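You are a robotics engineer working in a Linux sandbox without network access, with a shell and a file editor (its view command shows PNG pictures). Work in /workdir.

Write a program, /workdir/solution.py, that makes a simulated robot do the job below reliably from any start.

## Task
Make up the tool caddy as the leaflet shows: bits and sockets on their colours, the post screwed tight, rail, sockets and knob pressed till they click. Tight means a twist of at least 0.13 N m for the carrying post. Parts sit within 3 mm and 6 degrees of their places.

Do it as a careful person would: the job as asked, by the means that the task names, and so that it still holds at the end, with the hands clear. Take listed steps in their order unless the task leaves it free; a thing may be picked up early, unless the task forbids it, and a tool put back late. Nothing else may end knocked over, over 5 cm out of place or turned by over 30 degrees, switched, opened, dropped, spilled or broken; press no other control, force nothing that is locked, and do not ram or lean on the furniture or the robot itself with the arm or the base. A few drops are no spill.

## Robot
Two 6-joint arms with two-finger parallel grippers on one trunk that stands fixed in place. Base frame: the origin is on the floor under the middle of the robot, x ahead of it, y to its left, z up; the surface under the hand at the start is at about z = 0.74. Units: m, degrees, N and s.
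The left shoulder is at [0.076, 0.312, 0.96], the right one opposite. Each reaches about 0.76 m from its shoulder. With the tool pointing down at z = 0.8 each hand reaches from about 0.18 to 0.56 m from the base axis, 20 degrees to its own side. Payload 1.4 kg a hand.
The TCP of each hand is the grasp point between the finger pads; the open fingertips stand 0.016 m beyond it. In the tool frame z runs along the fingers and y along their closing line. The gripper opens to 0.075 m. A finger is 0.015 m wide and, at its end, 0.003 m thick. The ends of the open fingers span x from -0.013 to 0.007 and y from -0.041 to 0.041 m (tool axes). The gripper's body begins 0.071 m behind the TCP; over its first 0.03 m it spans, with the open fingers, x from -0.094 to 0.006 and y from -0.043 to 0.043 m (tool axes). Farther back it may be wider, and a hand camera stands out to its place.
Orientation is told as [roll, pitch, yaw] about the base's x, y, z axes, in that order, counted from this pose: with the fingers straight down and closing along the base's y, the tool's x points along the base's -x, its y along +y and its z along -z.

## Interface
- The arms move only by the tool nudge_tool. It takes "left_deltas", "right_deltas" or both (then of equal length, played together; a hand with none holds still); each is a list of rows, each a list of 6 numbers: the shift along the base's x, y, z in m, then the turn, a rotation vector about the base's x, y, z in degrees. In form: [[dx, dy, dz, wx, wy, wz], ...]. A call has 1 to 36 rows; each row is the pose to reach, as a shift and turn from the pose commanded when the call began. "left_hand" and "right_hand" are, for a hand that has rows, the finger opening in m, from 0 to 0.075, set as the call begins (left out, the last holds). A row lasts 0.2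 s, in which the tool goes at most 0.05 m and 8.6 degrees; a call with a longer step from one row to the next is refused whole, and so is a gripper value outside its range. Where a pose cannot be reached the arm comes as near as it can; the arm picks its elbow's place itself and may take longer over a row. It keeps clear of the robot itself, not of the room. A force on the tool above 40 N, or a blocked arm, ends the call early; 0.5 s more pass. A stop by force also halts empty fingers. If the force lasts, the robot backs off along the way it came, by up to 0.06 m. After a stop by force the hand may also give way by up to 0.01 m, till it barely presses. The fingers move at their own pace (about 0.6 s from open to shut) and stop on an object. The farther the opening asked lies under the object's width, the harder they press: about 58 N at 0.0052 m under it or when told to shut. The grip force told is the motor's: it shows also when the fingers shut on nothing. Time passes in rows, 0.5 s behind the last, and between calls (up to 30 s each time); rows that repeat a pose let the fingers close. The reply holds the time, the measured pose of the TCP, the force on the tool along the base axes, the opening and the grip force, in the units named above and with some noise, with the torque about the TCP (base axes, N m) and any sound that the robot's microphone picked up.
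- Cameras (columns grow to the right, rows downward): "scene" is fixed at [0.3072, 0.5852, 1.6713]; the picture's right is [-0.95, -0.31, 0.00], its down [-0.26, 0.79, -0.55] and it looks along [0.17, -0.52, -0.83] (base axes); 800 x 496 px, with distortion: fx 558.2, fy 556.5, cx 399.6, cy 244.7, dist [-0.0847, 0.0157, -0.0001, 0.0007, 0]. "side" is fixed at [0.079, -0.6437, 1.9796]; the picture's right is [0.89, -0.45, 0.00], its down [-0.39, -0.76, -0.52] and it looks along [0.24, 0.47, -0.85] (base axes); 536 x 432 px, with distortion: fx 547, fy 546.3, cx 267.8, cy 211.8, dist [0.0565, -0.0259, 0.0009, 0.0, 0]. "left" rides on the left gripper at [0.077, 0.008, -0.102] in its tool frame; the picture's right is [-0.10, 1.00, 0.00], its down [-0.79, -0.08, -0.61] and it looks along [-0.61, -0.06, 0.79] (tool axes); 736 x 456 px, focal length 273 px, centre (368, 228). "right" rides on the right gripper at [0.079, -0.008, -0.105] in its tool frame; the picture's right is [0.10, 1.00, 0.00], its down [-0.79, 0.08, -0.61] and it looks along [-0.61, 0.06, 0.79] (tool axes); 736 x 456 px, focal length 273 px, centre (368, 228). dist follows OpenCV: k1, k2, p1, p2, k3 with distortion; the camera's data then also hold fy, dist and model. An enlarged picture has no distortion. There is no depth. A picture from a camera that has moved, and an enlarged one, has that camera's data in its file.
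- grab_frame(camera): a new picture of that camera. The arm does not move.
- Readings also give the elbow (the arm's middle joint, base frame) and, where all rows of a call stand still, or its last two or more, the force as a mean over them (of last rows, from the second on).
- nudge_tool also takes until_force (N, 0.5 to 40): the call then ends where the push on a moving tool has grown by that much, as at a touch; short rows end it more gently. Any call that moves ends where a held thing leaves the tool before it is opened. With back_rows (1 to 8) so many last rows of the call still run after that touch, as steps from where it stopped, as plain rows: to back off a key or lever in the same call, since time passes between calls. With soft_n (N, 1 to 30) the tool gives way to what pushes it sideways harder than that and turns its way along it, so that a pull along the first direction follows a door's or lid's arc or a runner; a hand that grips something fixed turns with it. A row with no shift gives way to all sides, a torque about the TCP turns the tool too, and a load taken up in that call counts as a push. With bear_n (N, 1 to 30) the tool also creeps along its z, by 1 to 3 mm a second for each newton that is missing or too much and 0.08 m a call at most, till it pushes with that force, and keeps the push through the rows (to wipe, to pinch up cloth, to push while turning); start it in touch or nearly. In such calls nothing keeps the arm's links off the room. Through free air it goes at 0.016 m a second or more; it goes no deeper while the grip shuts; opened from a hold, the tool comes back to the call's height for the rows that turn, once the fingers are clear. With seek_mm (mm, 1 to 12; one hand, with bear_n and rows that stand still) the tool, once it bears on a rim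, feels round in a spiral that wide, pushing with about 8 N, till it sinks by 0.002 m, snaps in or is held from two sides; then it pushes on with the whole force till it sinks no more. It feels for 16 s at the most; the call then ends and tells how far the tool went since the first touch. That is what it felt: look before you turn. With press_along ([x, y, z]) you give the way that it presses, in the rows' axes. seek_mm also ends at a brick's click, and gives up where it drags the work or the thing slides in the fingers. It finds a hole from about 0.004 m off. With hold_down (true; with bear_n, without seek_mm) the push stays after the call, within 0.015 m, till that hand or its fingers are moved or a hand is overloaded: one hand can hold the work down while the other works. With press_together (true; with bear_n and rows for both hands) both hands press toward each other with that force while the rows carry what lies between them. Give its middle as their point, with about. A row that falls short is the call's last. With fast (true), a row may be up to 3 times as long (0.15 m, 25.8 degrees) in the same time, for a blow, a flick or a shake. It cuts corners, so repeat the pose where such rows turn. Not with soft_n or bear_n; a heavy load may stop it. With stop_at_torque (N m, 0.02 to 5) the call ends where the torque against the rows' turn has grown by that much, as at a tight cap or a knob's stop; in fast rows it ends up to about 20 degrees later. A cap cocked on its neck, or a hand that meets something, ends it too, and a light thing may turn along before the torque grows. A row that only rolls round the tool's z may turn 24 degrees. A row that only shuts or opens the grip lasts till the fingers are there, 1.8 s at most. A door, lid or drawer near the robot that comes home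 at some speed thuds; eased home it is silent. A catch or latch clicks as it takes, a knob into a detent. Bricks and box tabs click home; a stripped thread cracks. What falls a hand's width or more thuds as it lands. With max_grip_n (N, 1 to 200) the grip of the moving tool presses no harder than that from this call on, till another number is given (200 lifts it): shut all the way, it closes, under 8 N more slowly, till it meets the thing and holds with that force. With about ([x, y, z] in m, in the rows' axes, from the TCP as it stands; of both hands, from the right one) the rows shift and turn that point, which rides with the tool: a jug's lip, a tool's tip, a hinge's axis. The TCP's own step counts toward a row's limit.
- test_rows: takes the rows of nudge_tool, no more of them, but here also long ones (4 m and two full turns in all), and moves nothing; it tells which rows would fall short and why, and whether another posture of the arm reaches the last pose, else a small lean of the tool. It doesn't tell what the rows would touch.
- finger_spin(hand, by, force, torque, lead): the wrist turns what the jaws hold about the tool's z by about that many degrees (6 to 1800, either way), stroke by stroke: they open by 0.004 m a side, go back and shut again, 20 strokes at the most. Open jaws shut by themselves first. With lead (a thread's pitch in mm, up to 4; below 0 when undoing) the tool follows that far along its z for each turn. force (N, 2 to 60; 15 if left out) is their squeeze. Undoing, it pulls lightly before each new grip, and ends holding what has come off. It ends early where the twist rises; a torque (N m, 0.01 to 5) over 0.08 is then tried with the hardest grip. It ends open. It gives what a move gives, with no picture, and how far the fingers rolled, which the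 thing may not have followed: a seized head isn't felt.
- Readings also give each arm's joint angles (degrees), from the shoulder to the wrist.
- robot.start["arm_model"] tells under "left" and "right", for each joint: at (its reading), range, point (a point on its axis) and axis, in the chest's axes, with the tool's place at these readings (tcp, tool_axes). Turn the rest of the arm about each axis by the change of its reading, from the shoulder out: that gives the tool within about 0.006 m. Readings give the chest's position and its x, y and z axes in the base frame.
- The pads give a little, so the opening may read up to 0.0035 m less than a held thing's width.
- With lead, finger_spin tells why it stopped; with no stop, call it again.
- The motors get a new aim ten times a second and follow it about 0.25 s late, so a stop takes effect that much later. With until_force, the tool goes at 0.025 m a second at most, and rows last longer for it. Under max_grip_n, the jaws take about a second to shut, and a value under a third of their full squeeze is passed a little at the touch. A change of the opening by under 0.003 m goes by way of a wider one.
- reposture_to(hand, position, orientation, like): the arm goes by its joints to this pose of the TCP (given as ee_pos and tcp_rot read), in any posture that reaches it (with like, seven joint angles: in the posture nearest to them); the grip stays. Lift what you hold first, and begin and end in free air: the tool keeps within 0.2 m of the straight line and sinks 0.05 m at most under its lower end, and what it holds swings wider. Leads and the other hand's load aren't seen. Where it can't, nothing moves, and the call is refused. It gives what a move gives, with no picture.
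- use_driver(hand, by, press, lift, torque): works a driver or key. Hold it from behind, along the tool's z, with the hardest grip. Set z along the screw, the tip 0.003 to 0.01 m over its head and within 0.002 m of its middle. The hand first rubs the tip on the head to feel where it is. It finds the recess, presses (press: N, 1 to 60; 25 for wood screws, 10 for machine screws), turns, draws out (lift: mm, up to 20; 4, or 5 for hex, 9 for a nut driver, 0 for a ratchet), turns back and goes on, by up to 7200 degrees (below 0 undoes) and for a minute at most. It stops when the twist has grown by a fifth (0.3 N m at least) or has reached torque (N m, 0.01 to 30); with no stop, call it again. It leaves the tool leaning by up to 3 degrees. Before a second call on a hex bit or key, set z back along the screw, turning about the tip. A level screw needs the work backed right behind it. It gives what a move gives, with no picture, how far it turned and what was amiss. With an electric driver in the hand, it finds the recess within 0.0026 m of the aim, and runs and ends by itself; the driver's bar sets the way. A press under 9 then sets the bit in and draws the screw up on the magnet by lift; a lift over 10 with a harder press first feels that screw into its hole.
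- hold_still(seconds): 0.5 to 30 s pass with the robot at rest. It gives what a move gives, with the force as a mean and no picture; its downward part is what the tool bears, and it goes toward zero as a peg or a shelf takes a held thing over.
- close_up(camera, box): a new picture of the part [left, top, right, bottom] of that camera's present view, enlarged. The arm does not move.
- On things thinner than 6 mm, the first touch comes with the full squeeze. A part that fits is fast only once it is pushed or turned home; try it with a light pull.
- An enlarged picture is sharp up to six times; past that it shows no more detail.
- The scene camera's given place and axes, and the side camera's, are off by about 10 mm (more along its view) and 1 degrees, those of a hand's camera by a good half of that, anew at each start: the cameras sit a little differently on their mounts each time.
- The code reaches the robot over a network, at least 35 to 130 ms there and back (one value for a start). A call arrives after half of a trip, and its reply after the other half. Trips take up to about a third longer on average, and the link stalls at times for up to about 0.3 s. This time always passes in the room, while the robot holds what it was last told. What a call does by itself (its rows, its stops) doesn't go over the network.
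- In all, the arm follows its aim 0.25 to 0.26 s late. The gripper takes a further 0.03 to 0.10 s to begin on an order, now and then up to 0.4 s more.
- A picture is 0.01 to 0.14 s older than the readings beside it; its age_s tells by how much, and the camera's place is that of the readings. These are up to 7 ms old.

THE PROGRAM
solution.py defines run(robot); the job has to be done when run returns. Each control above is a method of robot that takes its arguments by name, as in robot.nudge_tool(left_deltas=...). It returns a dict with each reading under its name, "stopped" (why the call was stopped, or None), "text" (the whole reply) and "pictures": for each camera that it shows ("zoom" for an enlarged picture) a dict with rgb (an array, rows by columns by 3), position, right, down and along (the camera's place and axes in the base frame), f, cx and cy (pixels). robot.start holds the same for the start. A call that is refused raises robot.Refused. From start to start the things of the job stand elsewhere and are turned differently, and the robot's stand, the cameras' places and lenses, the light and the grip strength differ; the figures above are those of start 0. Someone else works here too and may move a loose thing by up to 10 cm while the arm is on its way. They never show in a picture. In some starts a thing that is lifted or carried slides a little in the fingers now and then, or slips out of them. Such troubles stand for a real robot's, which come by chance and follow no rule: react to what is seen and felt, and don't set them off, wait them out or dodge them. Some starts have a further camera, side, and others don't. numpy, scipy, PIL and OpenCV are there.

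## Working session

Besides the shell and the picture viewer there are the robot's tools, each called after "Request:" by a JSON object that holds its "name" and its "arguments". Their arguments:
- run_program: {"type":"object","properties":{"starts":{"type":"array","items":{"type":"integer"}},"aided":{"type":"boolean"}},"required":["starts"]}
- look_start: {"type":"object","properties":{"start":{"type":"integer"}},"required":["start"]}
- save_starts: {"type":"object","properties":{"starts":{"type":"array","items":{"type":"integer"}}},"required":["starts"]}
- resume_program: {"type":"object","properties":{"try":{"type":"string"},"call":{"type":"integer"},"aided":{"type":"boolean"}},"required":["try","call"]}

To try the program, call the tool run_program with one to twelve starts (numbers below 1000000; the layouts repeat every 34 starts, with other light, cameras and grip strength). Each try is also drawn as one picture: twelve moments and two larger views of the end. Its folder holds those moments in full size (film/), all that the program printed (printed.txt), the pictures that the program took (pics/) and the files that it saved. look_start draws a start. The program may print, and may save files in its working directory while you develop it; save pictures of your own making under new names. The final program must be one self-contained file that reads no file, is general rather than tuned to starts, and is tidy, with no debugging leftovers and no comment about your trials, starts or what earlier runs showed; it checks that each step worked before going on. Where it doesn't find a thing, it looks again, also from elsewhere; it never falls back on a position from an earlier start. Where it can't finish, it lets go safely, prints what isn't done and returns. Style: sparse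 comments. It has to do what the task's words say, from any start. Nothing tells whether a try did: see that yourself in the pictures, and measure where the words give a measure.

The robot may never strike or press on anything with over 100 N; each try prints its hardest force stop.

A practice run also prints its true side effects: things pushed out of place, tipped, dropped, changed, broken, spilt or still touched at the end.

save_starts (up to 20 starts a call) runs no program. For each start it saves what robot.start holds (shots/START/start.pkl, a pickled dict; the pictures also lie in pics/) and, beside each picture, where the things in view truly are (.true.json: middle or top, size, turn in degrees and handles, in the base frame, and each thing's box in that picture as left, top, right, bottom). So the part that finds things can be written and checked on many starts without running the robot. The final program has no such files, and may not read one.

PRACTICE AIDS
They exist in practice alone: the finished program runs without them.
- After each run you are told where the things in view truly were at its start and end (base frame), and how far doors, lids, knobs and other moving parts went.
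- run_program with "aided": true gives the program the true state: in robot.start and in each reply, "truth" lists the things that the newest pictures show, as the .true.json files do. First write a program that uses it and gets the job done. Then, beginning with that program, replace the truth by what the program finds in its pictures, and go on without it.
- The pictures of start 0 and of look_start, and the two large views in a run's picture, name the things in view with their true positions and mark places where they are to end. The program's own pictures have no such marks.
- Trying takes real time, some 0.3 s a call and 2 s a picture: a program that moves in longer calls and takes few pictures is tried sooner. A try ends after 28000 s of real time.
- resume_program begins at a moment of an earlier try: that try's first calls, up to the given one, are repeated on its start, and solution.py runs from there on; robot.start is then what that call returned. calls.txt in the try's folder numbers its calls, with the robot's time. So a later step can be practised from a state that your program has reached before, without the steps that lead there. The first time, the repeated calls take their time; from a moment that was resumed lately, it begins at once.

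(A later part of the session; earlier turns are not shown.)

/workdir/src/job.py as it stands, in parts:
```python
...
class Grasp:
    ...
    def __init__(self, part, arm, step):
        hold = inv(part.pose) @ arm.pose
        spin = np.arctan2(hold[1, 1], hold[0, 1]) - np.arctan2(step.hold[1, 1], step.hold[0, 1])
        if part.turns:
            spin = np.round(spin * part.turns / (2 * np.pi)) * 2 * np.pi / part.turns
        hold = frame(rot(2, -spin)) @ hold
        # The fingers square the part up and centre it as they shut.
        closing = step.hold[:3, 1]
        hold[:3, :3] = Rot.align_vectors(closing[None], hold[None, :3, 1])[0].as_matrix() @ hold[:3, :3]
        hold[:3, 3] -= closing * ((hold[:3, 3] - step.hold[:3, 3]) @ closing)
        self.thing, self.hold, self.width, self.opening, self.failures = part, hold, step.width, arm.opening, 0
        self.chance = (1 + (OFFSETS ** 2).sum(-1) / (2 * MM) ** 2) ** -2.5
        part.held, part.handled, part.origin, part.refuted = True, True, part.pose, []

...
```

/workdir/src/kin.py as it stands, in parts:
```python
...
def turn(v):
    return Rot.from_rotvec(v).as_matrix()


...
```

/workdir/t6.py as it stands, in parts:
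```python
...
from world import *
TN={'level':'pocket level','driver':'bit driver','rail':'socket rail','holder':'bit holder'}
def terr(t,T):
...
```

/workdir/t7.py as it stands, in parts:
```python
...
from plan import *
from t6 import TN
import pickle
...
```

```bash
            pose = view.tool @ frame(rot(1, np.radians(pitch))) @ inv(grasp.hold)
            return fit([view], part.shape, pose, np.multiply(spread, [1] * 5 + [bool(part.turns)]), others, grasp.hold[:3, 3])

        found = attempt(0, [1.5, 0.6, 1.2, 0.4, 1.5, 0.5])
        if found.support < 0.78:
            log('   held first %.2f' % found.support)  #dbg
            wide = max((attempt(pitch, [4, 0.8, 4, 1, 5, 1]) for pitch in (0, -8, 8, -20, 20, -35, 35)), key=lambda f: f.support)
            found = wide if wide.support > found.support + 0.08 else found
        log('   held %.2f %d' % (found.support, found.count), sh(grasp.hold @ inv(view.tool) @ found.pose))  #dbg
        keep('held', name=part.name, hand=arm.hand, prior=grasp.hold, hold=inv(found.pose) @ view.tool, support=found.support)  #dbg
        if found.support > 0.55:
            grasp.hold = inv(found.pose) @ view.tool
        view.own.append((part.shape, view.tool @ inv(grasp.hold)))
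        return view

    def let_go(self, arm, opening):
        if arm.grasp:
            arm.grasp.thing.held, arm.grasp = False, None
        arm.follow([arm.q], 0.5, may_stop=True)
        arm.grip(opening)
        arm.rise(0.05)

    def hover(self, arm, target, height):
        """Bring the held part over a place and measure its hold there."""
        hold = arm.grasp.hold
        self.travel(arm, raised(target @ hold, height))
        view = self.see_hold(arm)
        if np.linalg.norm(small(inv(hold) @ arm.grasp.hold) * (1, 1, 1, 0.05, 0.05, 0.05)) > 0.009:
            raise Trouble('it has slid in the fingers')
        return view

    def set_down(self, step):
        arm, grasp = step.arm, step.arm.grasp
        self.hover(arm, step.target, 0.025)
        goal = step.target @ grasp.hold
        arm.settle(raised(goal, 0.004), near=0.0015, tries=3)
        start, top = arm.order, -arm.miss(goal)[2]
        for beyond in (0.005, 0.012):
            arm.probe(start, (0, 0), [(top + beyond, 1)])
            if -arm.miss(goal)[2] < 0.002:
                break
        log('   set down', (-arm.miss(goal)[:3] * 1e3).round(1))  #dbg
        if -arm.miss(goal)[2] > 0.006 and grasp.failures < 5:
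            self.stale = True
            raise Trouble('something is in the way')
        grasp.thing.pose = frame(None, -arm.miss(goal)[:3] * (1, 1, 0)) @ step.target
        self.let_go(arm, grasp.width + 0.016)

    def drag_base(self, step):
        arm, base = step.arm, self.world.base
        self.take(base, step)
        hold = inv(base.pose) @ arm.pose
        try:
            arm.line(step.target @ hold, 0.3)
            for _ in range(2):
                arm.line(frame(None, arm.miss(step.target @ hold)[:3]) @ arm.true(arm.order), 0.2)
        finally:
            self.world.move_base(levelled(arm.pose @ inv(hold), TABLE))
            self.let_go(arm, step.opening)
        arm.rise(0.05)
        self.sight_caddy(self.look(arm), np.zeros(3))

    def line_up(self, step):
        """Measure a held part and its seat in one picture; gives the hand's pose with the part seated."""
        arm, world, part = step.arm, self.world, step.arm.grasp.thing
        spin = inv(world.base.pose @ part.seat) @ step.target
        view = self.hover(arm, step.target, part.depth + 0.016)
        base, carrier = self.sight_caddy(view, part.seat[:3, 3]), part.carrier
        seat = base @ part.seat
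        if carrier:
            spread = [1, 1, 0.5, 0.05, 0.05, 0.4 * carrier.turns]
            found = fit([view], carrier.shape, base @ carrier.seat, spread, world.bodies(carrier, world.base), put(inv(carrier.seat), part.seat[:3, 3]))
            log('   carrier %.2f %d' % (found.support, found.count), sh(inv(base @ carrier.seat) @ found.pose))  #dbg
            if found.support > 0.45:
                seat = found.pose @ inv(carrier.seat) @ part.seat
        step.target = world.base.pose @ part.seat @ spin
        goal = seat @ spin @ arm.grasp.hold
        keep('goal', name=part.name, hand=arm.hand, base=base, seat=seat, goal=goal, tool=view.tool)  #dbg
        if arm.room(goal) < -0.02 or np.linalg.norm(arm.miss(goal)[:2]) > 0.02:
            raise Trouble('its seat has shifted')
        return goal

    def insert(self, arm, goal):
        """Tap about the goal till the part drops past the rim, then press it home."""
        part, grasp = arm.grasp.thing, arm.grasp
        aim = shift = np.zeros(2)
        arm.settle(raised(goal, part.depth + 0.003))
        start, top, lift = arm.order, -arm.miss(goal)[2], []
        for _ in range(7):
            landing = top - part.depth + 0.005
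            arm.probe(start, shift, lift + [(landing, 0), (landing, 2)])
            at = -arm.miss(goal)[:3]
            log('   tap', (aim * 1e3).round(1), (at * 1e3).round(1))  #dbg
            keep('tap', at=at, aim=aim)  #dbg
            if at[2] < part.depth - 0.0015 and self.press_home(arm, goal, start, shift, top):
                return True
            shift, aim = shift - 0.6 * at[:2] - 0.4 * aim, grasp.aim_after_miss(at[:2])
            shift, lift = shift + aim, [(-0.010, 0)]
        arm.probe(start, shift, [(-0.015, 0)])
        return False

    def press_home(self, arm, goal, start, shift, top):
        part, clicks = arm.grasp.thing, arm.clicks
        for force in (4, 8, 12, 16, 21) if part.snaps else (3, 6):
            stopped = arm.probe(start, shift, [(top, force)], may_stop=True)
            height = -arm.miss(goal)[2]
            log('   press', force, (-arm.miss(goal)[:3] * 1e3).round(1), arm.reply[arm.hand + '_wrist_force'], 'CLICK' * (arm.clicks - clicks))  #dbg
            keep('press', at=-arm.miss(goal), force=force, click=arm.clicks - clicks)  #dbg
            if part.snaps and arm.clicks > clicks:
                return True
            if height > part.depth - 0.0023:
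                return False
            if stopped or part is self.world.post or not part.snaps and height < 0.0015:
                break
        return part is self.world.post or height < (0.0005 if part.snaps else 0.003)

    def screw(self, arm):
        """Turn the post, stroke by stroke, till the twist shows that it is tight."""
        hold, opening = arm.grasp.hold, arm.grasp.width + 0.012
        post, arm.grasp.thing.held, arm.grasp = levelled(arm.pose @ inv(hold)), False, None

        def hand(angles, z):
            return levelled(post, z) @ frame(rot(2, angles)) @ hold

        def limit(way):
            angles = way * np.radians(np.arange(0, 200, 4))
            fine = (arm.room(hand(angles, None)) > 0.06) & (abs(arm.joints(hand(angles, None))[:, 5]) < 1.7)
            return angles[max(fine.argmin() - 1, 0)]

        first, last, angle, turned, free, careful = limit(1), limit(-1), 0.0, 0.0, [0.05], False
        log('   strokes', np.degrees([first, last]))  #dbg
        while turned < np.radians(2600) and first - last > 0.5:
            if angle - last < 0.04:
                arm.follow([arm.q], 0.5)
                arm.grip(opening)
                z = TABLE + DECK * MM + 0.002
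                arm.follow(arm.joints(hand(np.linspace(angle, first, 12), z)), 1.5)
                arm.settle(hand(first, z), near=0.0008)
                arm.grip(0)
                angle = first
            end, z = angle - 0.04 if careful else last, (arm.pose @ inv(hold))[2, 3] - 0.005
            limits = {} if careful else {'stop_at_torque': 0.17}
            stopped = arm.follow(arm.joints(hand(np.linspace(angle, end, 12)[1:], z)), 0.6, rest=2, may_stop=True, **limits)
            if stopped:
                end = angle + wrap(yaw_of(inv(post) @ arm.pose @ inv(hold)) - (angle + end) / 2) + (end - angle) / 2
            turned, angle, twist_felt = turned + max(angle - end, 0.04), end, arm.torque - np.median(free)
            log('   turn %.0f %.0f' % tuple(np.degrees([turned, angle])), arm.torque, (inv(post) @ arm.pose @ inv(hold))[:3, 3].round(4) * 1e3)  #dbg
            if twist_felt > TIGHT and not stopped:
                return
            if not stopped and not careful:
                free.append(arm.torque)
            careful = bool(stopped) or twist_felt > 0.1
        raise Stuck('the post does not come tight')

    def seat(self, step):
        arm, world = step.arm, self.world
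        part, width = arm.grasp.thing, arm.grasp.width
        if not self.insert(arm, self.line_up(step)):
            raise Trouble('it does not go in')
        part.pose, part.fitted = world.base.pose @ part.seat, True
        try:
            if part is world.post:
                self.screw(arm)
        except (Trouble, Stuck) as trouble:
            part.fitted = False
            raise Stuck(str(trouble))
        finally:
            self.let_go(arm, width + 0.008)
        view = self.look(arm)
        self.sight_caddy(view, part.seat[:3, 3])
        if not self.looks_seated(part, [view]):
            self.confirm([part], self.views_round(part.middle, 0.04, 3))

    def looks_seated(self, part, views):
        world = self.world
        seat = world.base.pose @ part.seat
        sure, pose = world.examine(part, seat, views, 2, 1.5)
        log('   seated', part.name, '%.2f' % sure, sh(inv(seat) @ pose))  #dbg
        return sure > 0.3 and world.at_seat(part, pose)

    def confirm(self, parts, views):
        """Mark those of the parts as loose that the views do not show on their seats."""
        self.find_base(views)
        for part in parts:
            if not self.looks_seated(part, views):
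                part.lose(part.pose)

    def bring_to_seat(self, part):
        """One step on a part's way; tells whether it is fitted."""
        if part.fitted:
            return True
        if part.held:
            arm = next(arm for arm in self.arms if arm.grasp)
            step = self.next_place(arm, arm.grasp.failures < 3)
        else:
            step = plan_step(self.world, part, self.arms)
            if step is None:
                return self.make_room(part)
            self.pick(part, step)
        if step.final:
            self.seat(step)
        else:
            self.set_down(step)
        return part.fitted

    def next_place(self, arm, to_seat):
        arm.grasp.failures += 1
        step = plan_place(self.world, arm, to_seat)
        if step is None:
            raise Stuck('there is no place for the ' + arm.grasp.thing.name)
        return step

    def move_aside(self, part, keep_off):
        step = plan_step(self.world, part, self.arms, Relief(keep_off))
        if step:
            self.pick(part, step)
            self.set_down(step)
        return step is not None

    def make_room(self, part):
        """Clear a part's nearest neighbour away, or else draw the base nearer."""
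        loose = [other for other in self.world.known(part) if other in self.world.parts and not other.fitted]
        points = put(part.pose, footprint(part))
        gaps = [other.shape.distance(put(inv(other.pose), points), 0.2).min() for other in loose]
        keep_off = [Thing('room', [lathe([(0, 90), (9, 90)], 'mixed')]).at(frame(None, part.middle))]
        for k in np.argsort(gaps)[:3]:
            if gaps[k] < 0.06 and self.move_aside(loose[k], keep_off):
                return False
        if self.draw_base_near():
            part.lose(part.pose)
        return False

    def draw_base_near(self):
        """One step towards having the base in easy reach; tells whether it is there."""
        world = self.world
        step, blocking = plan_drag(world, self.arms)
        if step is None:
            return True
        log('drag', step.target[:2, 3] - world.base.pose[:2, 3], [part.name for part in blocking])  #dbg
        keep_off = [world.base.at(pose) for pose in between(world.base.pose, step.target, 4)]
        if not any(self.move_aside(part, keep_off) for part in blocking):
            self.drag_base(step)
            return True
        return False

    def persist(self, thing, attempt):
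        """Repeat an attempt till it is done, looking for what has gone astray in between."""
        for _ in range(18):
            wanted = [part for part in self.world.parts if part.pose is None and part.searches < 3]
            busy = [arm for arm in self.arms if arm.grasp and arm.grasp.thing is not thing]
            try:
                if self.stale or wanted:
                    self.review(wanted)
                elif thing.pose is None:
                    raise Stuck(f'the {thing.name} is not to be found')
                elif busy:
                    self.set_down(self.next_place(busy[0], False))
                elif attempt():
                    return checkpoint(self, thing.name)  #dbg
                    return
            except Trouble as trouble:
                print(f'{thing.name}: {trouble}')
                log('TROUBLE', thing.name, trouble)  #dbg
        raise Stuck(f'the {thing.name} cannot be put in place')

    def assemble(self):
        world = self.world
        self.persist(world.base, self.draw_base_near)
        for _ in range(3):
            for part in world.parts:
                if not part.fitted:
                    part.searches = 0
                    self.persist(part, lambda: self.bring_to_seat(part))
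            self.confirm([part for part in world.parts if part not in (world.post, world.rail)], self.views_round(world.base.middle, 0.09, 4))
            if all(part.fitted for part in world.parts):
                return

    def withdraw(self):
        """Put down what is held and take the hands away."""
        self.stale = False
        for arm in self.arms:
            for _ in range(7):
                try:
                    if arm.grasp:
                        self.set_down(self.next_place(arm, False))
                except (Trouble, Stuck) as trouble:
                    print(trouble)
        try:
            self.park()
        except Trouble as trouble:
            print(trouble)


def run(robot):
    robot = Rec(robot)  #dbg
    job = Job(robot)
    try:
        job.survey()
        checkpoint(job, 'survey')  #dbg
        if MODE == 'survey': return  #dbg
        job.assemble()
    except (Stuck, Trouble) as reason:
        print('Stopping:', reason)
        log('STOP', reason)  #dbg
    job.withdraw()
    undone = [part.name for part in job.world.parts if not part.fitted]
    print('Not done: ' + ', '.join(undone) if undone else 'The caddy is made up.')
E
python3 - <<'E'
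s=open('/workdir/src/world.py').read()
s=s.replace('''    @property
    def middle(self):''','''    def at(self, pose):
        twin = copy.copy(self)
        twin.pose = pose
        return twin

    @property
    def middle(self):''').replace("import cv2\n","import copy\nimport cv2\n",1)
open('/workdir/src/world.py','w').write(s)
E
cat > build.py <<'E'
# python3 build.py final | dev [MODE] [extra.py]
import re, sys
final = sys.argv[1] == 'final'
out = []
for name in ['kin'] + ['debug'] * (not final) + ['arm', 'shapes', 'parts', 'vision', 'calib', 'world', 'plan', 'job']:
    lines = [l for l in open(f'/workdir/src/{name}.py').read().split('\n') if not re.match(r'(import|from) ', l) and not (final and l.endswith('#dbg'))]
    out.append('\n'.join(lines).strip('\n'))
head = '''"""Makes up the tool caddy: calibrates the arms on the base, finds each part with the hand cameras and fits it."""
import copy

import cv2
import numpy as np
from scipy.optimize import linear_sum_assignment
from scipy.spatial import ConvexHull
from scipy.spatial.transform import Rotation as Rot

'''
if not final:
    head = "import os; os.environ['OMP_NUM_THREADS'] = os.environ['OPENBLAS_NUM_THREADS'] = '1'\n" + head + "import pickle, time\nMODE = %r\n" % (sys.argv[2] if len(sys.argv) > 2 else '')
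    if len(sys.argv) > 3: out.append(open(sys.argv[3]).read())
open('/workdir/solution.py', 'w').write(head + '\n\n\n'.join(out) + '\n')
E
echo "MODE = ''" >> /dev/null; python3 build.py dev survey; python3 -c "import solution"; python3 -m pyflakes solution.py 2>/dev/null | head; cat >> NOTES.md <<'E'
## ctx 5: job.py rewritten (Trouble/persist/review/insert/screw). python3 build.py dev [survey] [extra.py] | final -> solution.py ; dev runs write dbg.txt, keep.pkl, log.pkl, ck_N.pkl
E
```

```text
(no output)
```

```bash
cd /workdir; python3 - <<'E'
s=open('src/job.py').read()
s=s.replace("        hold[:3, :3] = Rot.align_vectors(closing[None], hold[None, :3, 1])[0].as_matrix() @ hold[:3, :3]\n","        for _ in range(3):\n            hold[:3, :3] = turn(np.cross(hold[:3, 1], closing)) @ hold[:3, :3]\n")
open('src/job.py','w').write(s)
s=open('t7.py').read()
s=s.replace("from t6 import TN","TN={'level':'pocket level','driver':'bit driver','rail':'socket rail','holder':'bit holder'}")
open('t7.py','w').write(s)
E
python3 build.py dev; python3 -c "import solution"; (OMP_NUM_THREADS=1 nice python3 t7.py $(seq 0 33) > t7.out 2>&1 &); sleep 45; cat t7.out
```

```text
0 base 0.48 0.03 -95 -> 0.41 0.05 l-0.6/0> [] | lev:l-9.3/43>l-0.8/7 dri:r-3.5/0>l-0.9/0 pos:r-4.9/22>l-1.7/0 kno:r-1.5/22 rai:r-5.9/7>l-2.3/7 red:r-2.3/29 ora:r-4.1/47 yel:r-3.0/15 gre:r-5.3/47 blu:r-3.2/42 pur:r-2.4/29 hol:l-0.9/0 red:l-0.8/0 ora:l-1.0/7 yel:l-0.9/7 gre:l-1.0/7 blu:l-1.0/7 pur:l-0.9/7 whi:l-1.0/7 bla:l-1.1/7 7s
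1 base 0.47 -0.08 92 -> 0.37 -0.05 r-0.5/0> [] | lev:l-6.3/47 dri:r-3.9/7 pos:r-4.0/22>r-0.8/0 kno:r-0.9/0 rai:r-5.4/0>r-2.1/7 red:r-2.3/29 ora:r-3.0/29 yel:r-6.9/42>r-1.1/0 gre:r-2.7/7 blu:r-0.4/0 pur:r-0.4/0 hol:l-11.4/48>l-1.3/15 red:l-2.0/29 ora:l-2.4/15 yel:l-2.3/15 gre:l-2.1/15 blu:l-2.0/15 pur:l-1.7/0 whi:l-1.7/15 bla:l-1.7/7 8s
2 base 0.51 -0.12 -91 -> 0.42 -0.11 r-0.7/0> ['rail', 'orange socket'] r-2.6/0> r-2.8/0> | lev:l-11.4/48>l-0.7/15 dri:r-1.4/7 pos:r-4.4/22>r-1.2/0 kno:r-0.9/7 rai:r-2.6/7 red:r-4.9/47 ora:r-0.3/0 yel:NONE gre:r-2.7/24 blu:r-4.0/47 pur:r-3.8/42 hol:l-2.0/7 red:l-0.9/0 ora:l-1.7/0 yel:l-1.7/7 gre:l-2.0/15 blu:l-2.0/15 pur:l-2.4/22 whi:l-2.8/22 bla:r-3.0/36 9s
3 base 0.51 -0.04 176 -> 0.47 -0.05 r-0.7/0> ['purple socket'] l-2.8/0> | lev:l-4.0/42 dri:r-1.8/7 pos:r-6.1/36>r-1.8/0 kno:r-1.1/15 rai:NONE red:r-2.4/15 ora:r-2.7/22 yel:r-2.1/0 gre:r-1.3/15 blu:r-1.9/7 pur:l-0.4/0 hol:l-8.6/25>l-1.6/15 red:l-2.0/29 ora:l-3.0/22 yel:l-2.7/22 gre:l-2.1/0 blu:l-2.3/7 pur:l-1.8/0 whi:l-2.2/0 bla:l-2.1/0 8s
4 base 0.55 -0.10 3 -> 0.35 -0.08 r-0.8/15> ['orange socket'] r-2.8/0> | lev:l-2.0/29 dri:r-1.3/0 pos:r-4.0/22>r-0.8/0 kno:r-3.6/42 rai:r-5.2/0>r-2.8/15 red:r-0.8/0 ora:l-0.4/7 yel:r-5.3/47 gre:r-1.0/7 blu:r-4.9/47 pur:r-3.4/36 hol:l-1.9/22 red:l-1.0/0 ora:l-2.0/15 yel:l-2.0/15 gre:l-2.4/22 blu:l-2.9/15 pur:l-3.0/15 whi:l-3.3/0>r-0.8/0 bla:l-3.3/0>r-0.8/0 9s
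```

Request:
{"name": "run_program", "arguments": {"starts": [0,1,2,3], "aided": true}}

```text
start 0: the program ran to its end; ended at 1129 s after 799 calls; force stops 0; side effects: none; picture: runs/022_start0/film.png
truly, at the start (base frame, m): caddy base middle [0.485, 0.031, 0.757], turned -95.0 degrees; bit holder middle [0.539, 0.317, 0.754], turned 74.0 degrees; red ringed bit middle [0.433, 0.26, 0.769], turned -90.0 degrees; orange ringed bit middle [0.478, 0.296, 0.769], turned -90.0 degrees; yellow ringed bit middle [0.433, 0.368, 0.769], turned -90.0 degrees; green ringed bit middle [0.478, 0.332, 0.769], turned -90.0 degrees; blue ringed bit middle [0.478, 0.26, 0.769], turned -90.0 degrees; purple ringed bit middle [0.433, 0.332, 0.769], turned -90.0 degrees; white ringed bit middle [0.478, 0.368, 0.769], turned -90.0 degrees; black ringed bit middle [0.433, 0.296, 0.769], turned -90.0 degrees; pocket level middle [0.711, 0.359, 0.751], turned 67.0 degrees; bit driver middle [0.47, -0.424, 0.753], turned -94.0 degrees; socket rail middle [0.518, -0.169, 0.753], turned 0.0 degrees; red ringed socket middle [0.466, -0.335, 0.758], turned 93.0 degrees; orange ringed socket middle [0.632, 0.002, 0.754], turned -130.0 degrees; yellow ringed socket middle [0.582, -0.345, 0.758], turned -117.0 degrees
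truly, at the end (base frame, m): caddy base middle [0.261, 0.09, 0.757], turned -89.0 degrees; bit holder middle [0.269, 0.501, 0.754], turned 28.0 degrees; red ringed bit middle [0.142, 0.566, 0.76], turned 170.0 degrees; orange ringed bit middle [0.209, 0.534, 0.769], turned -141.0 degrees; yellow ringed bit middle [0.233, 0.615, 0.769], turned -139.0 degrees; green ringed bit middle [0.236, 0.558, 0.769], turned -143.0 degrees; blue ringed bit middle [0.184, 0.509, 0.769], turned -123.0 degrees; purple ringed bit middle [0.206, 0.592, 0.769], turned -142.0 degrees; white ringed bit middle [0.254, 0.582, 0.776], turned -152.0 degrees; black ringed bit middle [0.179, 0.568, 0.769], turned -154.0 degrees; pocket level middle [0.288, 0.163, 0.767], turned -89.0 degrees; bit driver middle [0.331, 0.092, 0.769], turned -179.0 degrees; socket rail middle [0.518, -0.169, 0.753], turned 0.0 degrees; red ringed socket middle [0.466, -0.335, 0.758], turned 93.0 degrees; orange ringed socket middle [0.632, 0.002, 0.754], turned -130.0 degrees; yellow ringed socket middle [0.582, -0.345, 0.758], turned -117.0 degrees
level: it does not go in
post: it does not go in
knob: it does not go in
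knob: it does not go in
knob: it does not go in
knob: the base is not where it was
knob: the base is not to be seen
knob: the base is not to be seen
knob: the base is not to be seen
knob: the base is not to be seen
knob: the base is not to be seen
knob: the base is not to be seen
knob: the base is not to be seen
knob: it has slid in the fingers
Stopping: the knob cannot be put in place
Not done: knob, rail, red socket, orange socket, yellow socket, green socket, blue socket, purple socket, holder, red bit, orange bit, yellow bit, green bit, blue bit, purple bit, white bit, black bit

start 1: the program crashed; ended at 520 s after 369 calls; force stops 0; side effects: none; picture: runs/022_start1/film.png
truly, at the start (base frame, m): caddy base middle [0.474, -0.08, 0.757], turned 92.0 degrees; bit holder middle [0.706, 0.271, 0.75], turned -84.0 degrees; red ringed bit middle [0.433, 0.16, 0.769], turned -90.0 degrees; orange ringed bit middle [0.478, 0.196, 0.769], turned -90.0 degrees; yellow ringed bit middle [0.433, 0.268, 0.769], turned -90.0 degrees; green ringed bit middle [0.478, 0.232, 0.769], turned -90.0 degrees; blue ringed bit middle [0.478, 0.16, 0.769], turned -90.0 degrees; purple ringed bit middle [0.433, 0.232, 0.769], turned -90.0 degrees; white ringed bit middle [0.478, 0.268, 0.769], turned -90.0 degrees; black ringed bit middle [0.433, 0.196, 0.769], turned -90.0 degrees; pocket level middle [0.668, -0.013, 0.751], turned 162.0 degrees; bit driver middle [0.393, -0.396, 0.757], turned 85.0 degrees; socket rail middle [0.518, -0.269, 0.753], turned 0.0 degrees; red ringed socket middle [0.613, -0.114, 0.754], turned -127.0 degrees; orange ringed socket middle [0.603, -0.076, 0.754], turned 82.0 degrees; yellow ringed socket middle [0.672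, -0.18, 0.754], turned -86.0 degrees
truly, at the end (base frame, m): caddy base middle [0.38, -0.05, 0.757], turned 93.0 degrees; bit holder middle [0.706, 0.271, 0.75], turned -84.0 degrees; red ringed bit middle [0.433, 0.16, 0.769], turned -90.0 degrees; orange ringed bit middle [0.478, 0.196, 0.769], turned -90.0 degrees; yellow ringed bit middle [0.433, 0.268, 0.769], turned -90.0 degrees; green ringed bit middle [0.478, 0.232, 0.769], turned -90.0 degrees; blue ringed bit middle [0.478, 0.16, 0.769], turned -90.0 degrees; purple ringed bit middle [0.433, 0.232, 0.769], turned -90.0 degrees; white ringed bit middle [0.478, 0.268, 0.769], turned -90.0 degrees; black ringed bit middle [0.433, 0.196, 0.769], turned -90.0 degrees; pocket level middle [0.356, -0.123, 0.767], turned 93.0 degrees; bit driver middle [0.311, -0.054, 0.771], turned 3.0 degrees; socket rail middle [0.518, -0.269, 0.753], turned 0.0 degrees; red ringed socket middle [0.613, -0.114, 0.754], turned -127.0 degrees; orange ringed socket middle [0.603, -0.076, 0.754], turned 82.0 degrees; yellow ringed socket middle [0.672, -0.18, 0.754], turned -86.0 degrees
driver: something is in the way
post: it is not where it was
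post: the fingers did not get round it
post: the fingers did not get round it
post: the fingers did not get round it
Traceback (most recent call last):
  File "solution.py", line 2034, in run
    job.assemble()
    ~~~~~~~~~~~~^^
  File "solution.py", line 2006, in assemble
    self.persist(part, lambda: self.bring_to_seat(part))
    ~~~~~~~~~~~~^^^^^^^^^^^^^^^^^^^^^^^^^^^^^^^^^^^^^^^^
  File "solution.py", line 1991, in persist
    elif attempt():
         ~~~~~~~^^
  File "solution.py", line 2006, in <lambda>
    self.persist(part, lambda: self.bring_to_seat(part))
                               ~~~~~~~~~~~~~~~~~~^^^^^^
  File "solution.py", line 1931, in bring_to_seat
    return self.make_room(part)
           ~~~~~~~~~~~~~~^^^^^^
  File "solution.py", line 1962, in make_room
    if self.draw_base_near():
       ~~~~~~~~~~~~~~~~~~~^^
  File "solution.py", line 1969, in draw_base_near
    step, blocking = plan_drag(world, self.arms)
                     ~~~~~~~~~^^^^^^^^^^^^^^^^^^
  File "solution.py", line 1476, in plan_drag
    local = [put(inv(base.pose), put(part.pose, footprint(part)))[:, :2] for part in loose] if not options else local
                                                                                                                ^^^^^
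UnboundLocalError: cannot access local variable 'local' where it is not associated with a value

start 2: the program ran to its end; ended at 1126 s after 882 calls; force stops 0; side effects: none; picture: runs/022_start2/film.png
truly, at the start (base frame, m): caddy base middle [0.514, -0.115, 0.757], turned -91.0 degrees; bit holder middle [0.526, 0.169, 0.754], turned -101.0 degrees; red ringed bit middle [0.433, 0.11, 0.769], turned -90.0 degrees; orange ringed bit middle [0.478, 0.146, 0.769], turned -90.0 degrees; yellow ringed bit middle [0.433, 0.218, 0.769], turned -90.0 degrees; green ringed bit middle [0.478, 0.182, 0.769], turned -90.0 degrees; blue ringed bit middle [0.478, 0.11, 0.769], turned -90.0 degrees; purple ringed bit middle [0.433, 0.182, 0.769], turned -90.0 degrees; white ringed bit middle [0.478, 0.218, 0.769], turned -90.0 degrees; black ringed bit middle [0.433, 0.146, 0.769], turned -90.0 degrees; pocket level middle [0.682, 0.077, 0.751], turned 112.0 degrees; bit driver middle [0.398, -0.478, 0.757], turned 104.0 degrees; socket rail middle [0.335, -0.281, 0.749], turned 69.0 degrees; red ringed socket middle [0.685, -0.087, 0.754], turned -127.0 degrees; orange ringed socket middle [0.367, -0.087, 0.754], turned 79.0 degrees; yellow ringed socket middle [0.73, -0.363, 0.754], turned 114.0 degrees
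truly, at the end (base frame, m): caddy base middle [0.277, -0.097, 0.77], turned -29.0 degrees; bit holder middle [0.526, 0.169, 0.754], turned -101.0 degrees; red ringed bit middle [0.433, 0.111, 0.769], turned -90.0 degrees; orange ringed bit middle [0.478, 0.147, 0.769], turned -90.0 degrees; yellow ringed bit middle [0.433, 0.218, 0.769], turned -90.0 degrees; green ringed bit middle [0.478, 0.183, 0.769], turned -90.0 degrees; blue ringed bit middle [0.478, 0.111, 0.769], turned -90.0 degrees; purple ringed bit middle [0.433, 0.183, 0.769], turned -90.0 degrees; white ringed bit middle [0.478, 0.218, 0.769], turned -90.0 degrees; black ringed bit middle [0.433, 0.147, 0.769], turned -90.0 degrees; pocket level middle [0.229, -0.039, 0.788], turned 150.0 degrees; bit driver middle [0.313, -0.039, 0.782], turned -119.0 degrees; socket rail middle [0.276, -0.019, 0.749], turned 60.0 degrees; red ringed socket middle [0.685, -0.087, 0.754], turned -127.0 degrees; orange ringed socket middle [0.236, 0.102, 0.754], turned 109.0 degrees; yellow ringed socket middle [0.73, -0.363, 0.754], turned 114.0 degrees
knob: the base is not where it was
knob: the base is not to be seen
knob: the base is not to be seen
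knob: the base is not to be seen
knob: the base is not to be seen
knob: the base is not to be seen
knob: the base is not to be seen
knob: the base is not to be seen
knob: the base is not to be seen
knob: the base is not to be seen
knob: the base is not to be seen
knob: the base is not to be seen
knob: the base is not to be seen
knob: the base is not to be seen
knob: the base is not to be seen
knob: the base is not to be seen
Stopping: the knob cannot be put in place
it has slid in the fingers
Not done: knob, rail, red socket, orange socket, yellow socket, green socket, blue socket, purple socket, holder, red bit, orange bit, yellow bit, green bit, blue bit, purple bit, white bit, black bit

start 3: the program ran to its end; ended at 675 s after 383 calls; force stops 0; side effects: none; picture: runs/022_start3/film.png
truly, at the start (base frame, m): caddy base middle [0.505, -0.041, 0.757], turned 176.0 degrees; bit holder middle [0.62, 0.201, 0.754], turned -90.0 degrees; red ringed bit middle [0.505, 0.158, 0.769], turned -90.0 degrees; orange ringed bit middle [0.55, 0.194, 0.769], turned -90.0 degrees; yellow ringed bit middle [0.505, 0.266, 0.769], turned -90.0 degrees; green ringed bit middle [0.55, 0.23, 0.769], turned -90.0 degrees; blue ringed bit middle [0.55, 0.158, 0.769], turned -90.0 degrees; purple ringed bit middle [0.505, 0.23, 0.769], turned -90.0 degrees; white ringed bit middle [0.55, 0.266, 0.769], turned -90.0 degrees; black ringed bit middle [0.505, 0.194, 0.769], turned -90.0 degrees; pocket level middle [0.538, 0.379, 0.751], turned -40.0 degrees; bit driver middle [0.395, -0.482, 0.753], turned 177.0 degrees; socket rail middle [0.705, -0.136, 0.749], turned 103.0 degrees; red ringed socket middle [0.573, -0.248, 0.758], turned 143.0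 degrees; orange ringed socket middle [0.522, -0.518, 0.754], turned 90.0 degrees; yellow ringed socket middle [0.346, -0.217, 0.754], turned -45.0 degrees
truly, at the end (base frame, m): caddy base middle [0.468, -0.047, 0.757], turned 175.0 degrees; bit holder middle [0.62, 0.201, 0.754], turned -90.0 degrees; red ringed bit middle [0.505, 0.158, 0.769], turned -90.0 degrees; orange ringed bit middle [0.55, 0.194, 0.769], turned -90.0 degrees; yellow ringed bit middle [0.505, 0.266, 0.769], turned -90.0 degrees; green ringed bit middle [0.55, 0.23, 0.769], turned -90.0 degrees; blue ringed bit middle [0.55, 0.158, 0.769], turned -90.0 degrees; purple ringed bit middle [0.505, 0.23, 0.769], turned -90.0 degrees; white ringed bit middle [0.55, 0.266, 0.769], turned -90.0 degrees; black ringed bit middle [0.505, 0.194, 0.769], turned -90.0 degrees; pocket level middle [0.486, 0.378, 0.751], turned -1.0 degrees; bit driver middle [0.395, -0.482, 0.753], turned 177.0 degrees; socket rail middle [0.705, -0.136, 0.749], turned 103.0 degrees; red ringed socket middle [0.573, -0.248, 0.758], turned 143.0 degrees; orange ringed socket middle [0.522, -0.518, 0.754], turned 90.0 degrees; yellow ringed socket middle [0.346, -0.217, 0.754], turned -45.0 degrees
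level: it does not go in
level: it does not go in
level: it does not go in
level: it does not go in
level: it does not go in
level: it does not go in
level: it does not go in
level: it does not go in
level: it does not go in
level: it does not go in
level: it does not go in
level: it does not go in
level: it does not go in
level: it does not go in
level: it does not go in
Stopping: the level cannot be put in place
Not done: level, driver, post, knob, rail, red socket, orange socket, yellow socket, green socket, blue socket, purple socket, holder, red bit, orange bit, yellow bit, green bit, blue bit, purple bit, white bit, black bit
```

```bash
cd /workdir; grep -v "found\|tray\|leaflet" runs/022_start0/dbg.txt | cut -c1-130 | awk '{ if ($2=="settle") printf " [s%s %s %s %s %s]", $3,$4,$5,$6,$7; else printf "\n%s", $0 }' | tr -s ' ' | head -150
```

```text
 53 sightings [7, 9]
 53 sightings [10, 10]
 53 sightings [10, 10]
 53 block 0.66
 53 bits [0.69 0.79 0.5 0.68 0.82 0.67 0.73 0.66] [0.17 0.22 0.17 0.17 0.15 0.17 0.19 0.32]
 53 == survey t=68 cpu=26
 53 drag [-0.07 0.02] []
 53 take base left -0.6 staging tilt 0 [0.488 0.028 0.74 ]
 55 base 0.97 267 [ 0.1 -0.1 0.6 -0.2 -0.1 -0. ] [s2 [-0.7 -0.1 0.7] lead] [s2 [-0.4 -0.9 2.2] lead] [s2 [ 0.1 1. -0.1]]
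 63 grip 30.9 of 31.0 [-0.3 0.5 -0.1 -0.2 0.2 0. ]
 71 base 0.95 296 [-0.2 0.6 1.2 -0.1 -0.1 0.2]
 71 == base t=106 cpu=27
 71 take level left -10.2 staging tilt 43 [0.718 0.356 0.74 ]
 73 sight 0.90 [ 1.1 -1.3 -0.9 -0.3 -1.1 1.2] [s2 [ 1.7 -0.1 4.7]] [s2 [-0.6 -0.4 -1.7] lead] [s1 [0.8 0.2 0.3] lead]
 81 grip 15.4 of 16.0 [-0.1 -0.7 1.2 0.1 -0.2 -0.1]
 85 held first 0.59
 85 held 0.97 131 [-3.6 0.9 1.1 -0.1 -4.3 0.4] [s1 [ 0.3 -0.1 0.5]]
 87 set down [4.8 2. 1.1]
 90 take level left -0.8 final tilt 8 [0.445 0.482 0.74 ]
 94 sight 0.89 [ 0.9 0.6 1. -0. -0. -0.5] [s1 [1.3 0.3 1. ]] [s2 [0.4 0.3 1. ]] [s1 [-0.2 -0.2 -1.4] lead]
 99 grip 14.9 of 16.0 [-0.6 -0.1 -0.4 0.1 -0.2 -0. ]
 103 held 0.95 72 [-1. -1. 2.3 -0.4 1. -0.1]
 103 base 0.89 220 [ 0.2 -0. 0.2 -0. -0.2 -0. ] [s4 [0.3 0.2 0.9] lead]
 108 tap [0. 0.] [ 0.5 -0.9 7.7]
 109 tap [-0.2 0.5] [0.6 0.5 7. ]
 110 tap [-0.8 0. ] [-1.9 1.4 8.9]
 111 tap [-0.8 -0.2] [ 1. -0.5 8.9]
 112 tap [-0.8 0. ] [-1.9 0.9 8.9]
 113 tap [-0.8 -0.2] [ 0.2 -1. 7.4]
 114 tap [-0.8 0. ] [0.2 0.3 7. ]
 115 TROUBLE level it does not go in
 119 held 0.96 72 [-0.2 -0.1 0.3 -0.4 0.2 0. ]
 119 base 0.91 222 [-1.2 0.6 0.2 -0.1 -0.2 0.2] [s4 [ 0.5 -0.6 1.]
 124 tap [0. 0.] [0.1 0.1 7.4]
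 125 tap [-1.2 -0.8] [-2.9 1.2 9.2]
 126 tap [-1.2 -0.8] [ 0.2 -0.8 7.9]
 127 tap [-1.5 -0.8] [-0.8 -0.6 7.5]
 128 tap [0.2 2. ] [-0.1 0.7 7.3]
 129 tap [0.8 2. ] [0.9 1.8 7.7]
 130 tap [-1.8 -1.2] [-0.7 -0.1 3. ]
 131 press 3 [-1. 0.3 2.2] [0.4, 0.2, 3.5] 
 132 press 6 [-1.2 0.5 1.7] [-0.1, -0.4, 6.0] 
 136 base 0.91 239 [ 0.2 -0.2 0.6 -0.1 -0.2 -0.1]
 136 seated level 0.86 [-0.3 -0.3 0.2 -0.2 0.3 -0.2]
 136 == level t=198 cpu=29
 136 take driver right -4.0 staging tilt 8 [ 0.471 -0.426 0.74 ]
 140 sight 0.53 [-1.5 0.6 0.1 -0. 0. 0.2] [s1 [-0.1 -0.4 0.9] lead] [s1 [ 0.6 0.2 -0.4]] [s1 [-0.3 0.5 0.6] lead]
 144 grip 34.1 of 35.0 [-0.3 -0.7 1.2 0.2 0. -0.2]
 148 held first 0.72
 148 held 0.72 153 [ 0. -0. 0.3 0. -0.2 -0.1] [s1 [-0.1 0.4 0.5] lead]
 150 set down [0.2 1.7 0.5]
 153 take driver left -1.3 final tilt 8 [ 0.26 -0.098 0.74 ]
 158 sight 0.52 [ 2.6 -1.7 0.5 0. -0.1 0.4] [s2 [-0.9 -0.1 2. ]] [s2 [ 0. -2.1 2.5]] [s2 [0.7 0.2 1.3] lead]
 166 grip 34.2 of 35.0 [ 0.7 -0.4 1.3 -0.1 -0. 0. ]
 170 held first 0.74
 170 held 0.74 166 [-2.1 -1.2 1.9 -0.1 0.1 -0. ]
 170 base 0.94 225 [-0.7 -0.1 0.9 -0.2 -0. -0. ] [s6 [ 0. 0. -1.9]]
 178 tap [0. 0.] [-2.7 0.6 4.1]
 179 press 3 [-2. 0.5 0.5] [-1.3, 0.9, 2.3] 
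 183 base 0.94 230 [ 0.9 -0.6 1.4 -0.2 -0.1 -0.1]
 183 seated driver 0.50 [-1.8 -1.3 1.8 0.1 0.6 -0.1]
 183 == driver t=257 cpu=32
 183 take post right -5.7 staging tilt 23 [ 0.596 -0.22 0.744]
 188 sight 0.53 [-0.5 -0.1 0.2 -0.1 0. 0. ] [s2 [0.5 0.3 1.2] lead] [s2 [-0.6 -0.2 0.1] lead] [s2 [ 0.6 -0.4 -0.4]]
 196 grip 20.9 of 22.6 [ 0.2 0.4 -0.1 -0.1 0.3 -0.3]
 200 held 0.84 170 [ 0.2 -0. -0.5 0.1 0.5 0. ] [s1 [ 0.4 -0.4 -0.8]]
 202 set down [-0.7 -0.2 0.6]
 205 take post left -2.5 final tilt 0 [0.279 0.04 0.74 ]
 210 sight 0.55 [-2.5 -2.4 0.1 0. 0. -0. ] [s1 [ 1.3 -0.3 -0.2]] [s1 [ 0.5 -0.1 -0.2]] [s1 [-0. 0.9 0.4] lead]
 214 grip 20.9 of 22.6 [-0.8 -0.4 0.8 0.1 0.1 0. ]
 218 held 0.88 135 [-0. -0.3 0.1 0.7 0.2 -0. ]
 218 base 0.97 278 [-1.6 0.6 1.1 -0.2 -0. 0.1] [s3 [-0.8 -0.2 0.3] lead]
 222 tap [0. 0.] [ 0.6 -0.3 10.4]
 223 tap [-0.5 0.2] [ 1.4 -0.2 10.4]
 224 tap [-0.8 0.2] [-0.2 0.6 10.3]
 225 tap [-1. -0.5] [ 0.4 -0.8 10.9]
 226 tap [-1.2 -0.2] [-2.7 1.7 10.1]
 227 tap [-1.2 -0.5] [-0.6 -1.2 10.5]
 228 tap [-1.2 0.2] [-0.6 0.8 10.1]
 229 TROUBLE post it does not go in
 233 held 0.86 137 [-0.1 -0.5 -0. -0.2 0.1 0. ]
 233 base 0.97 338 [ 1.7 0.5 0.6 -0.1 0. 0.1] [s4 [-0.4 0.3 0.8] lead]
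 238 tap [0. 0.] [0.7 0. 3.9]
 239 press 3 [ 0.6 -0.4 3.7] [3.4, -1.4, 5.4] 
 239 strokes [ 44. -160.]
 241 turn 160 -160 0.0 [-1.9 1.9 -0.7] [s2 [-0.5 0. -0.4] lead]
 249 turn 364 -160 0.04 [-1.6 2. -2.2] [s1 [-0.1 -0.6 -0.1] lead]
 256 turn 568 -160 0.02 [-2. 2. -2.9] [s2 [ 0.2 0.2 -0.2]]
 264 turn 772 -160 0.02 [-0.5 2.6 -2.4] [s2 [-0.5 0.3 1. ]]
 272 turn 976 -160 0.03 [-0.6 2.4 -4.2] [s3 [-0.1 -0.8 0.2] lead]
 281 turn 1180 -160 0.01 [-1.7 2.2 -3.3] [s2 [ 0.8 -0.2 -0.3]]
 289 turn 1384 -160 0.02 [-0.8 2.1 -1.8] [s2 [-0.3 0. -0.8] lead]
 296 stop stopped in row 15 (left hand): the torque grew by the amount asked; the commanded pose is 
 297 relax [-0.1 0.3 0.3 -0. 0. 0.2] None
 297 turn 1438 -10 0.0 [-3.2 -0.1 -0.1]
 298 turn 1440 -12 0.19 [-2.7 -0.1 -0.3]
 299 turn 1442 -14 0.21 [-3. 0.1 -0.3]
 300 turn 1444 -16 0.2 [-3.2 0.5 -0.1]
 301 turn 1447 -19 0.24 [-3.5 0.5 -0. ]
 302 turn 1449 -21 0.21 [-3.1 0.8 -0. ]
 303 turn 1451 -23 0.42 [-3.8 0.8 -0.2]
 307 base 0.98 325 [ 0.9 -1. 1.4 -0. 0. -0.2]
 307 seated post 0.61 [0. 0.6 0.7 0. 0. 0. ]
 307 == post t=504 cpu=34
 307 take knob right -4.4 final tilt 47 [ 0.715 -0.223 0.742]
 312 sight 0.68 [-0.7 2.4 -0.1 -0. -0. 0. ] [s2 [0.3 1. 1. ]] [s2 [-0.1 0.1 1.6] lead] [s1 [-0.3 0.3 -0.6] lead]
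 318 grip 36.0 of 38.0 [-2.1 -0.2 0.8 -0.1 -0.7 0.1]
 322 held first 0.77
 322 held 0.77 117 [ 0.2 -0.2 0.8 -0.1 2.5 0. ]
 322 base 0.89 103 [-1.7 -1.9 0.7 -0.3 0.3 0. ]
 322 carrier 0.86 198 [-0.9 0.1 0.1 0. -0. -0. ] [s2 [ 0.2 -0.4 0.5]]
 325 tap [0. 0.] [ 0.2 -0.5 10.7]
 326 tap [-0.2 0.5] [ 0.8 1.8 11.4]
 327 tap [-0.5 0.2] [ 0.5 0.9 11.5]
 328 tap [-1. 0.] [-1.2 -0.1 11.5]
 329 tap [ 1. -0.8] [ 0.7 -0.2 11.3]
 330 tap [-0.5 -1.5] [-0.5 -0.7 11.3]
 331 tap [-1. 1.2] [-0.5 1.6 11.4]
 332 TROUBLE knob it does not go in
 336 held first 0.77
 336 held 0.77 108 [ 0. -0. 0.1 -0.1 0.8 -0. ]
 336 base 0.88 88 [-0.9 1.9 -0.2 -0. -0.1 -0.3]
 336 carrier 0.87 206 [ 0.8 0.8 0.5 -0. 0. 0. ] [s5 [0.6 0.2 0.4] lead]
 342 tap [0. 0.] [ 0.1 -0.9 11.5]
 343 tap [ 2. -0.5] [ 2.8 1.9 12.6]
 344 tap [ 2. -0.5] [ 2.1 0.3 12.2]
 345 tap [ 1.2 -1.8] [ 2.1 -0.3 12.4]
 346 tap [-1.8 0.8] [-2.9 -0.6 7.2]
 347 press 4 [-1.1 -2. 2.2] [0.8, 1.0, 6.2] CLICK
 351 base 0.87 21 [ 1.1 0. -0.2 0. -0. 0.1]
 351 seated knob 0.59 [-0.2 1.3 3.5 -0.1 0.2 0. ]
 357 find base 0.97 [-0.4 -1.2 0.1 -0. 0. 0.6]
 357 seated knob 0.63 [0.7 1.6 2.9 0.1 0.1 0. ]
 394 find base 0.93 [ 1. 1.5 1.3 -0. 0. -0.4]
 394 block 0.66
 394 bits [0.58 0.7 0.45 0.57 0.75 0.58 0.72 0.57] [0.2 0.24 0.17 0.18 0.15 0.17 0.29 0.29]
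 394 take knob left -1.2 final tilt 16 [0.449 0.045 0.85 ]
 396 sight 0.63 [-0.1 -0.1 -0.6 -0. -0. 0. ] [s2 [ 0. -1.3 1.5]] [s2 [-0.2 0. -1.1] lead] [s4 [ 0.1 -0.3 2.2]]
 405 grip 35.8 of 38.0 [ 1. 0.3 2.2 -0.2 0.2 0.1]
 409 held 0.82 102 [ 0.8 -1.3 0.1 0. -0.5 0. ]
 409 base 0.12 320 [ 0.9 2. -0. 0. -0. 0.8]
 409 base 0.64 302 [-2.4 -3.2 1.7 -0.1 -0. 9.4]
 409 carrier 0.59 134 [0.9 0.4 0.1 0. 0. 0. ] [s5 [-0. -0.4 -0.5] lead]
 415 tap [0. 0.] [-0.1 1.2 12.2]
 416 tap [ 0. -0.5] [-6.3 0.1 12.3]
 417 tap [ 0. -0.5] [-3.8 -0.8 12.2]
 418 tap [ 0. -0.5] [-2.4 -1.6 11.4]
 419 tap [ 0. -0.5] [-0.7 -2.7 10.7]
 420 tap [ 0. -0.2] [-1.1 -2.4 11.2]
```

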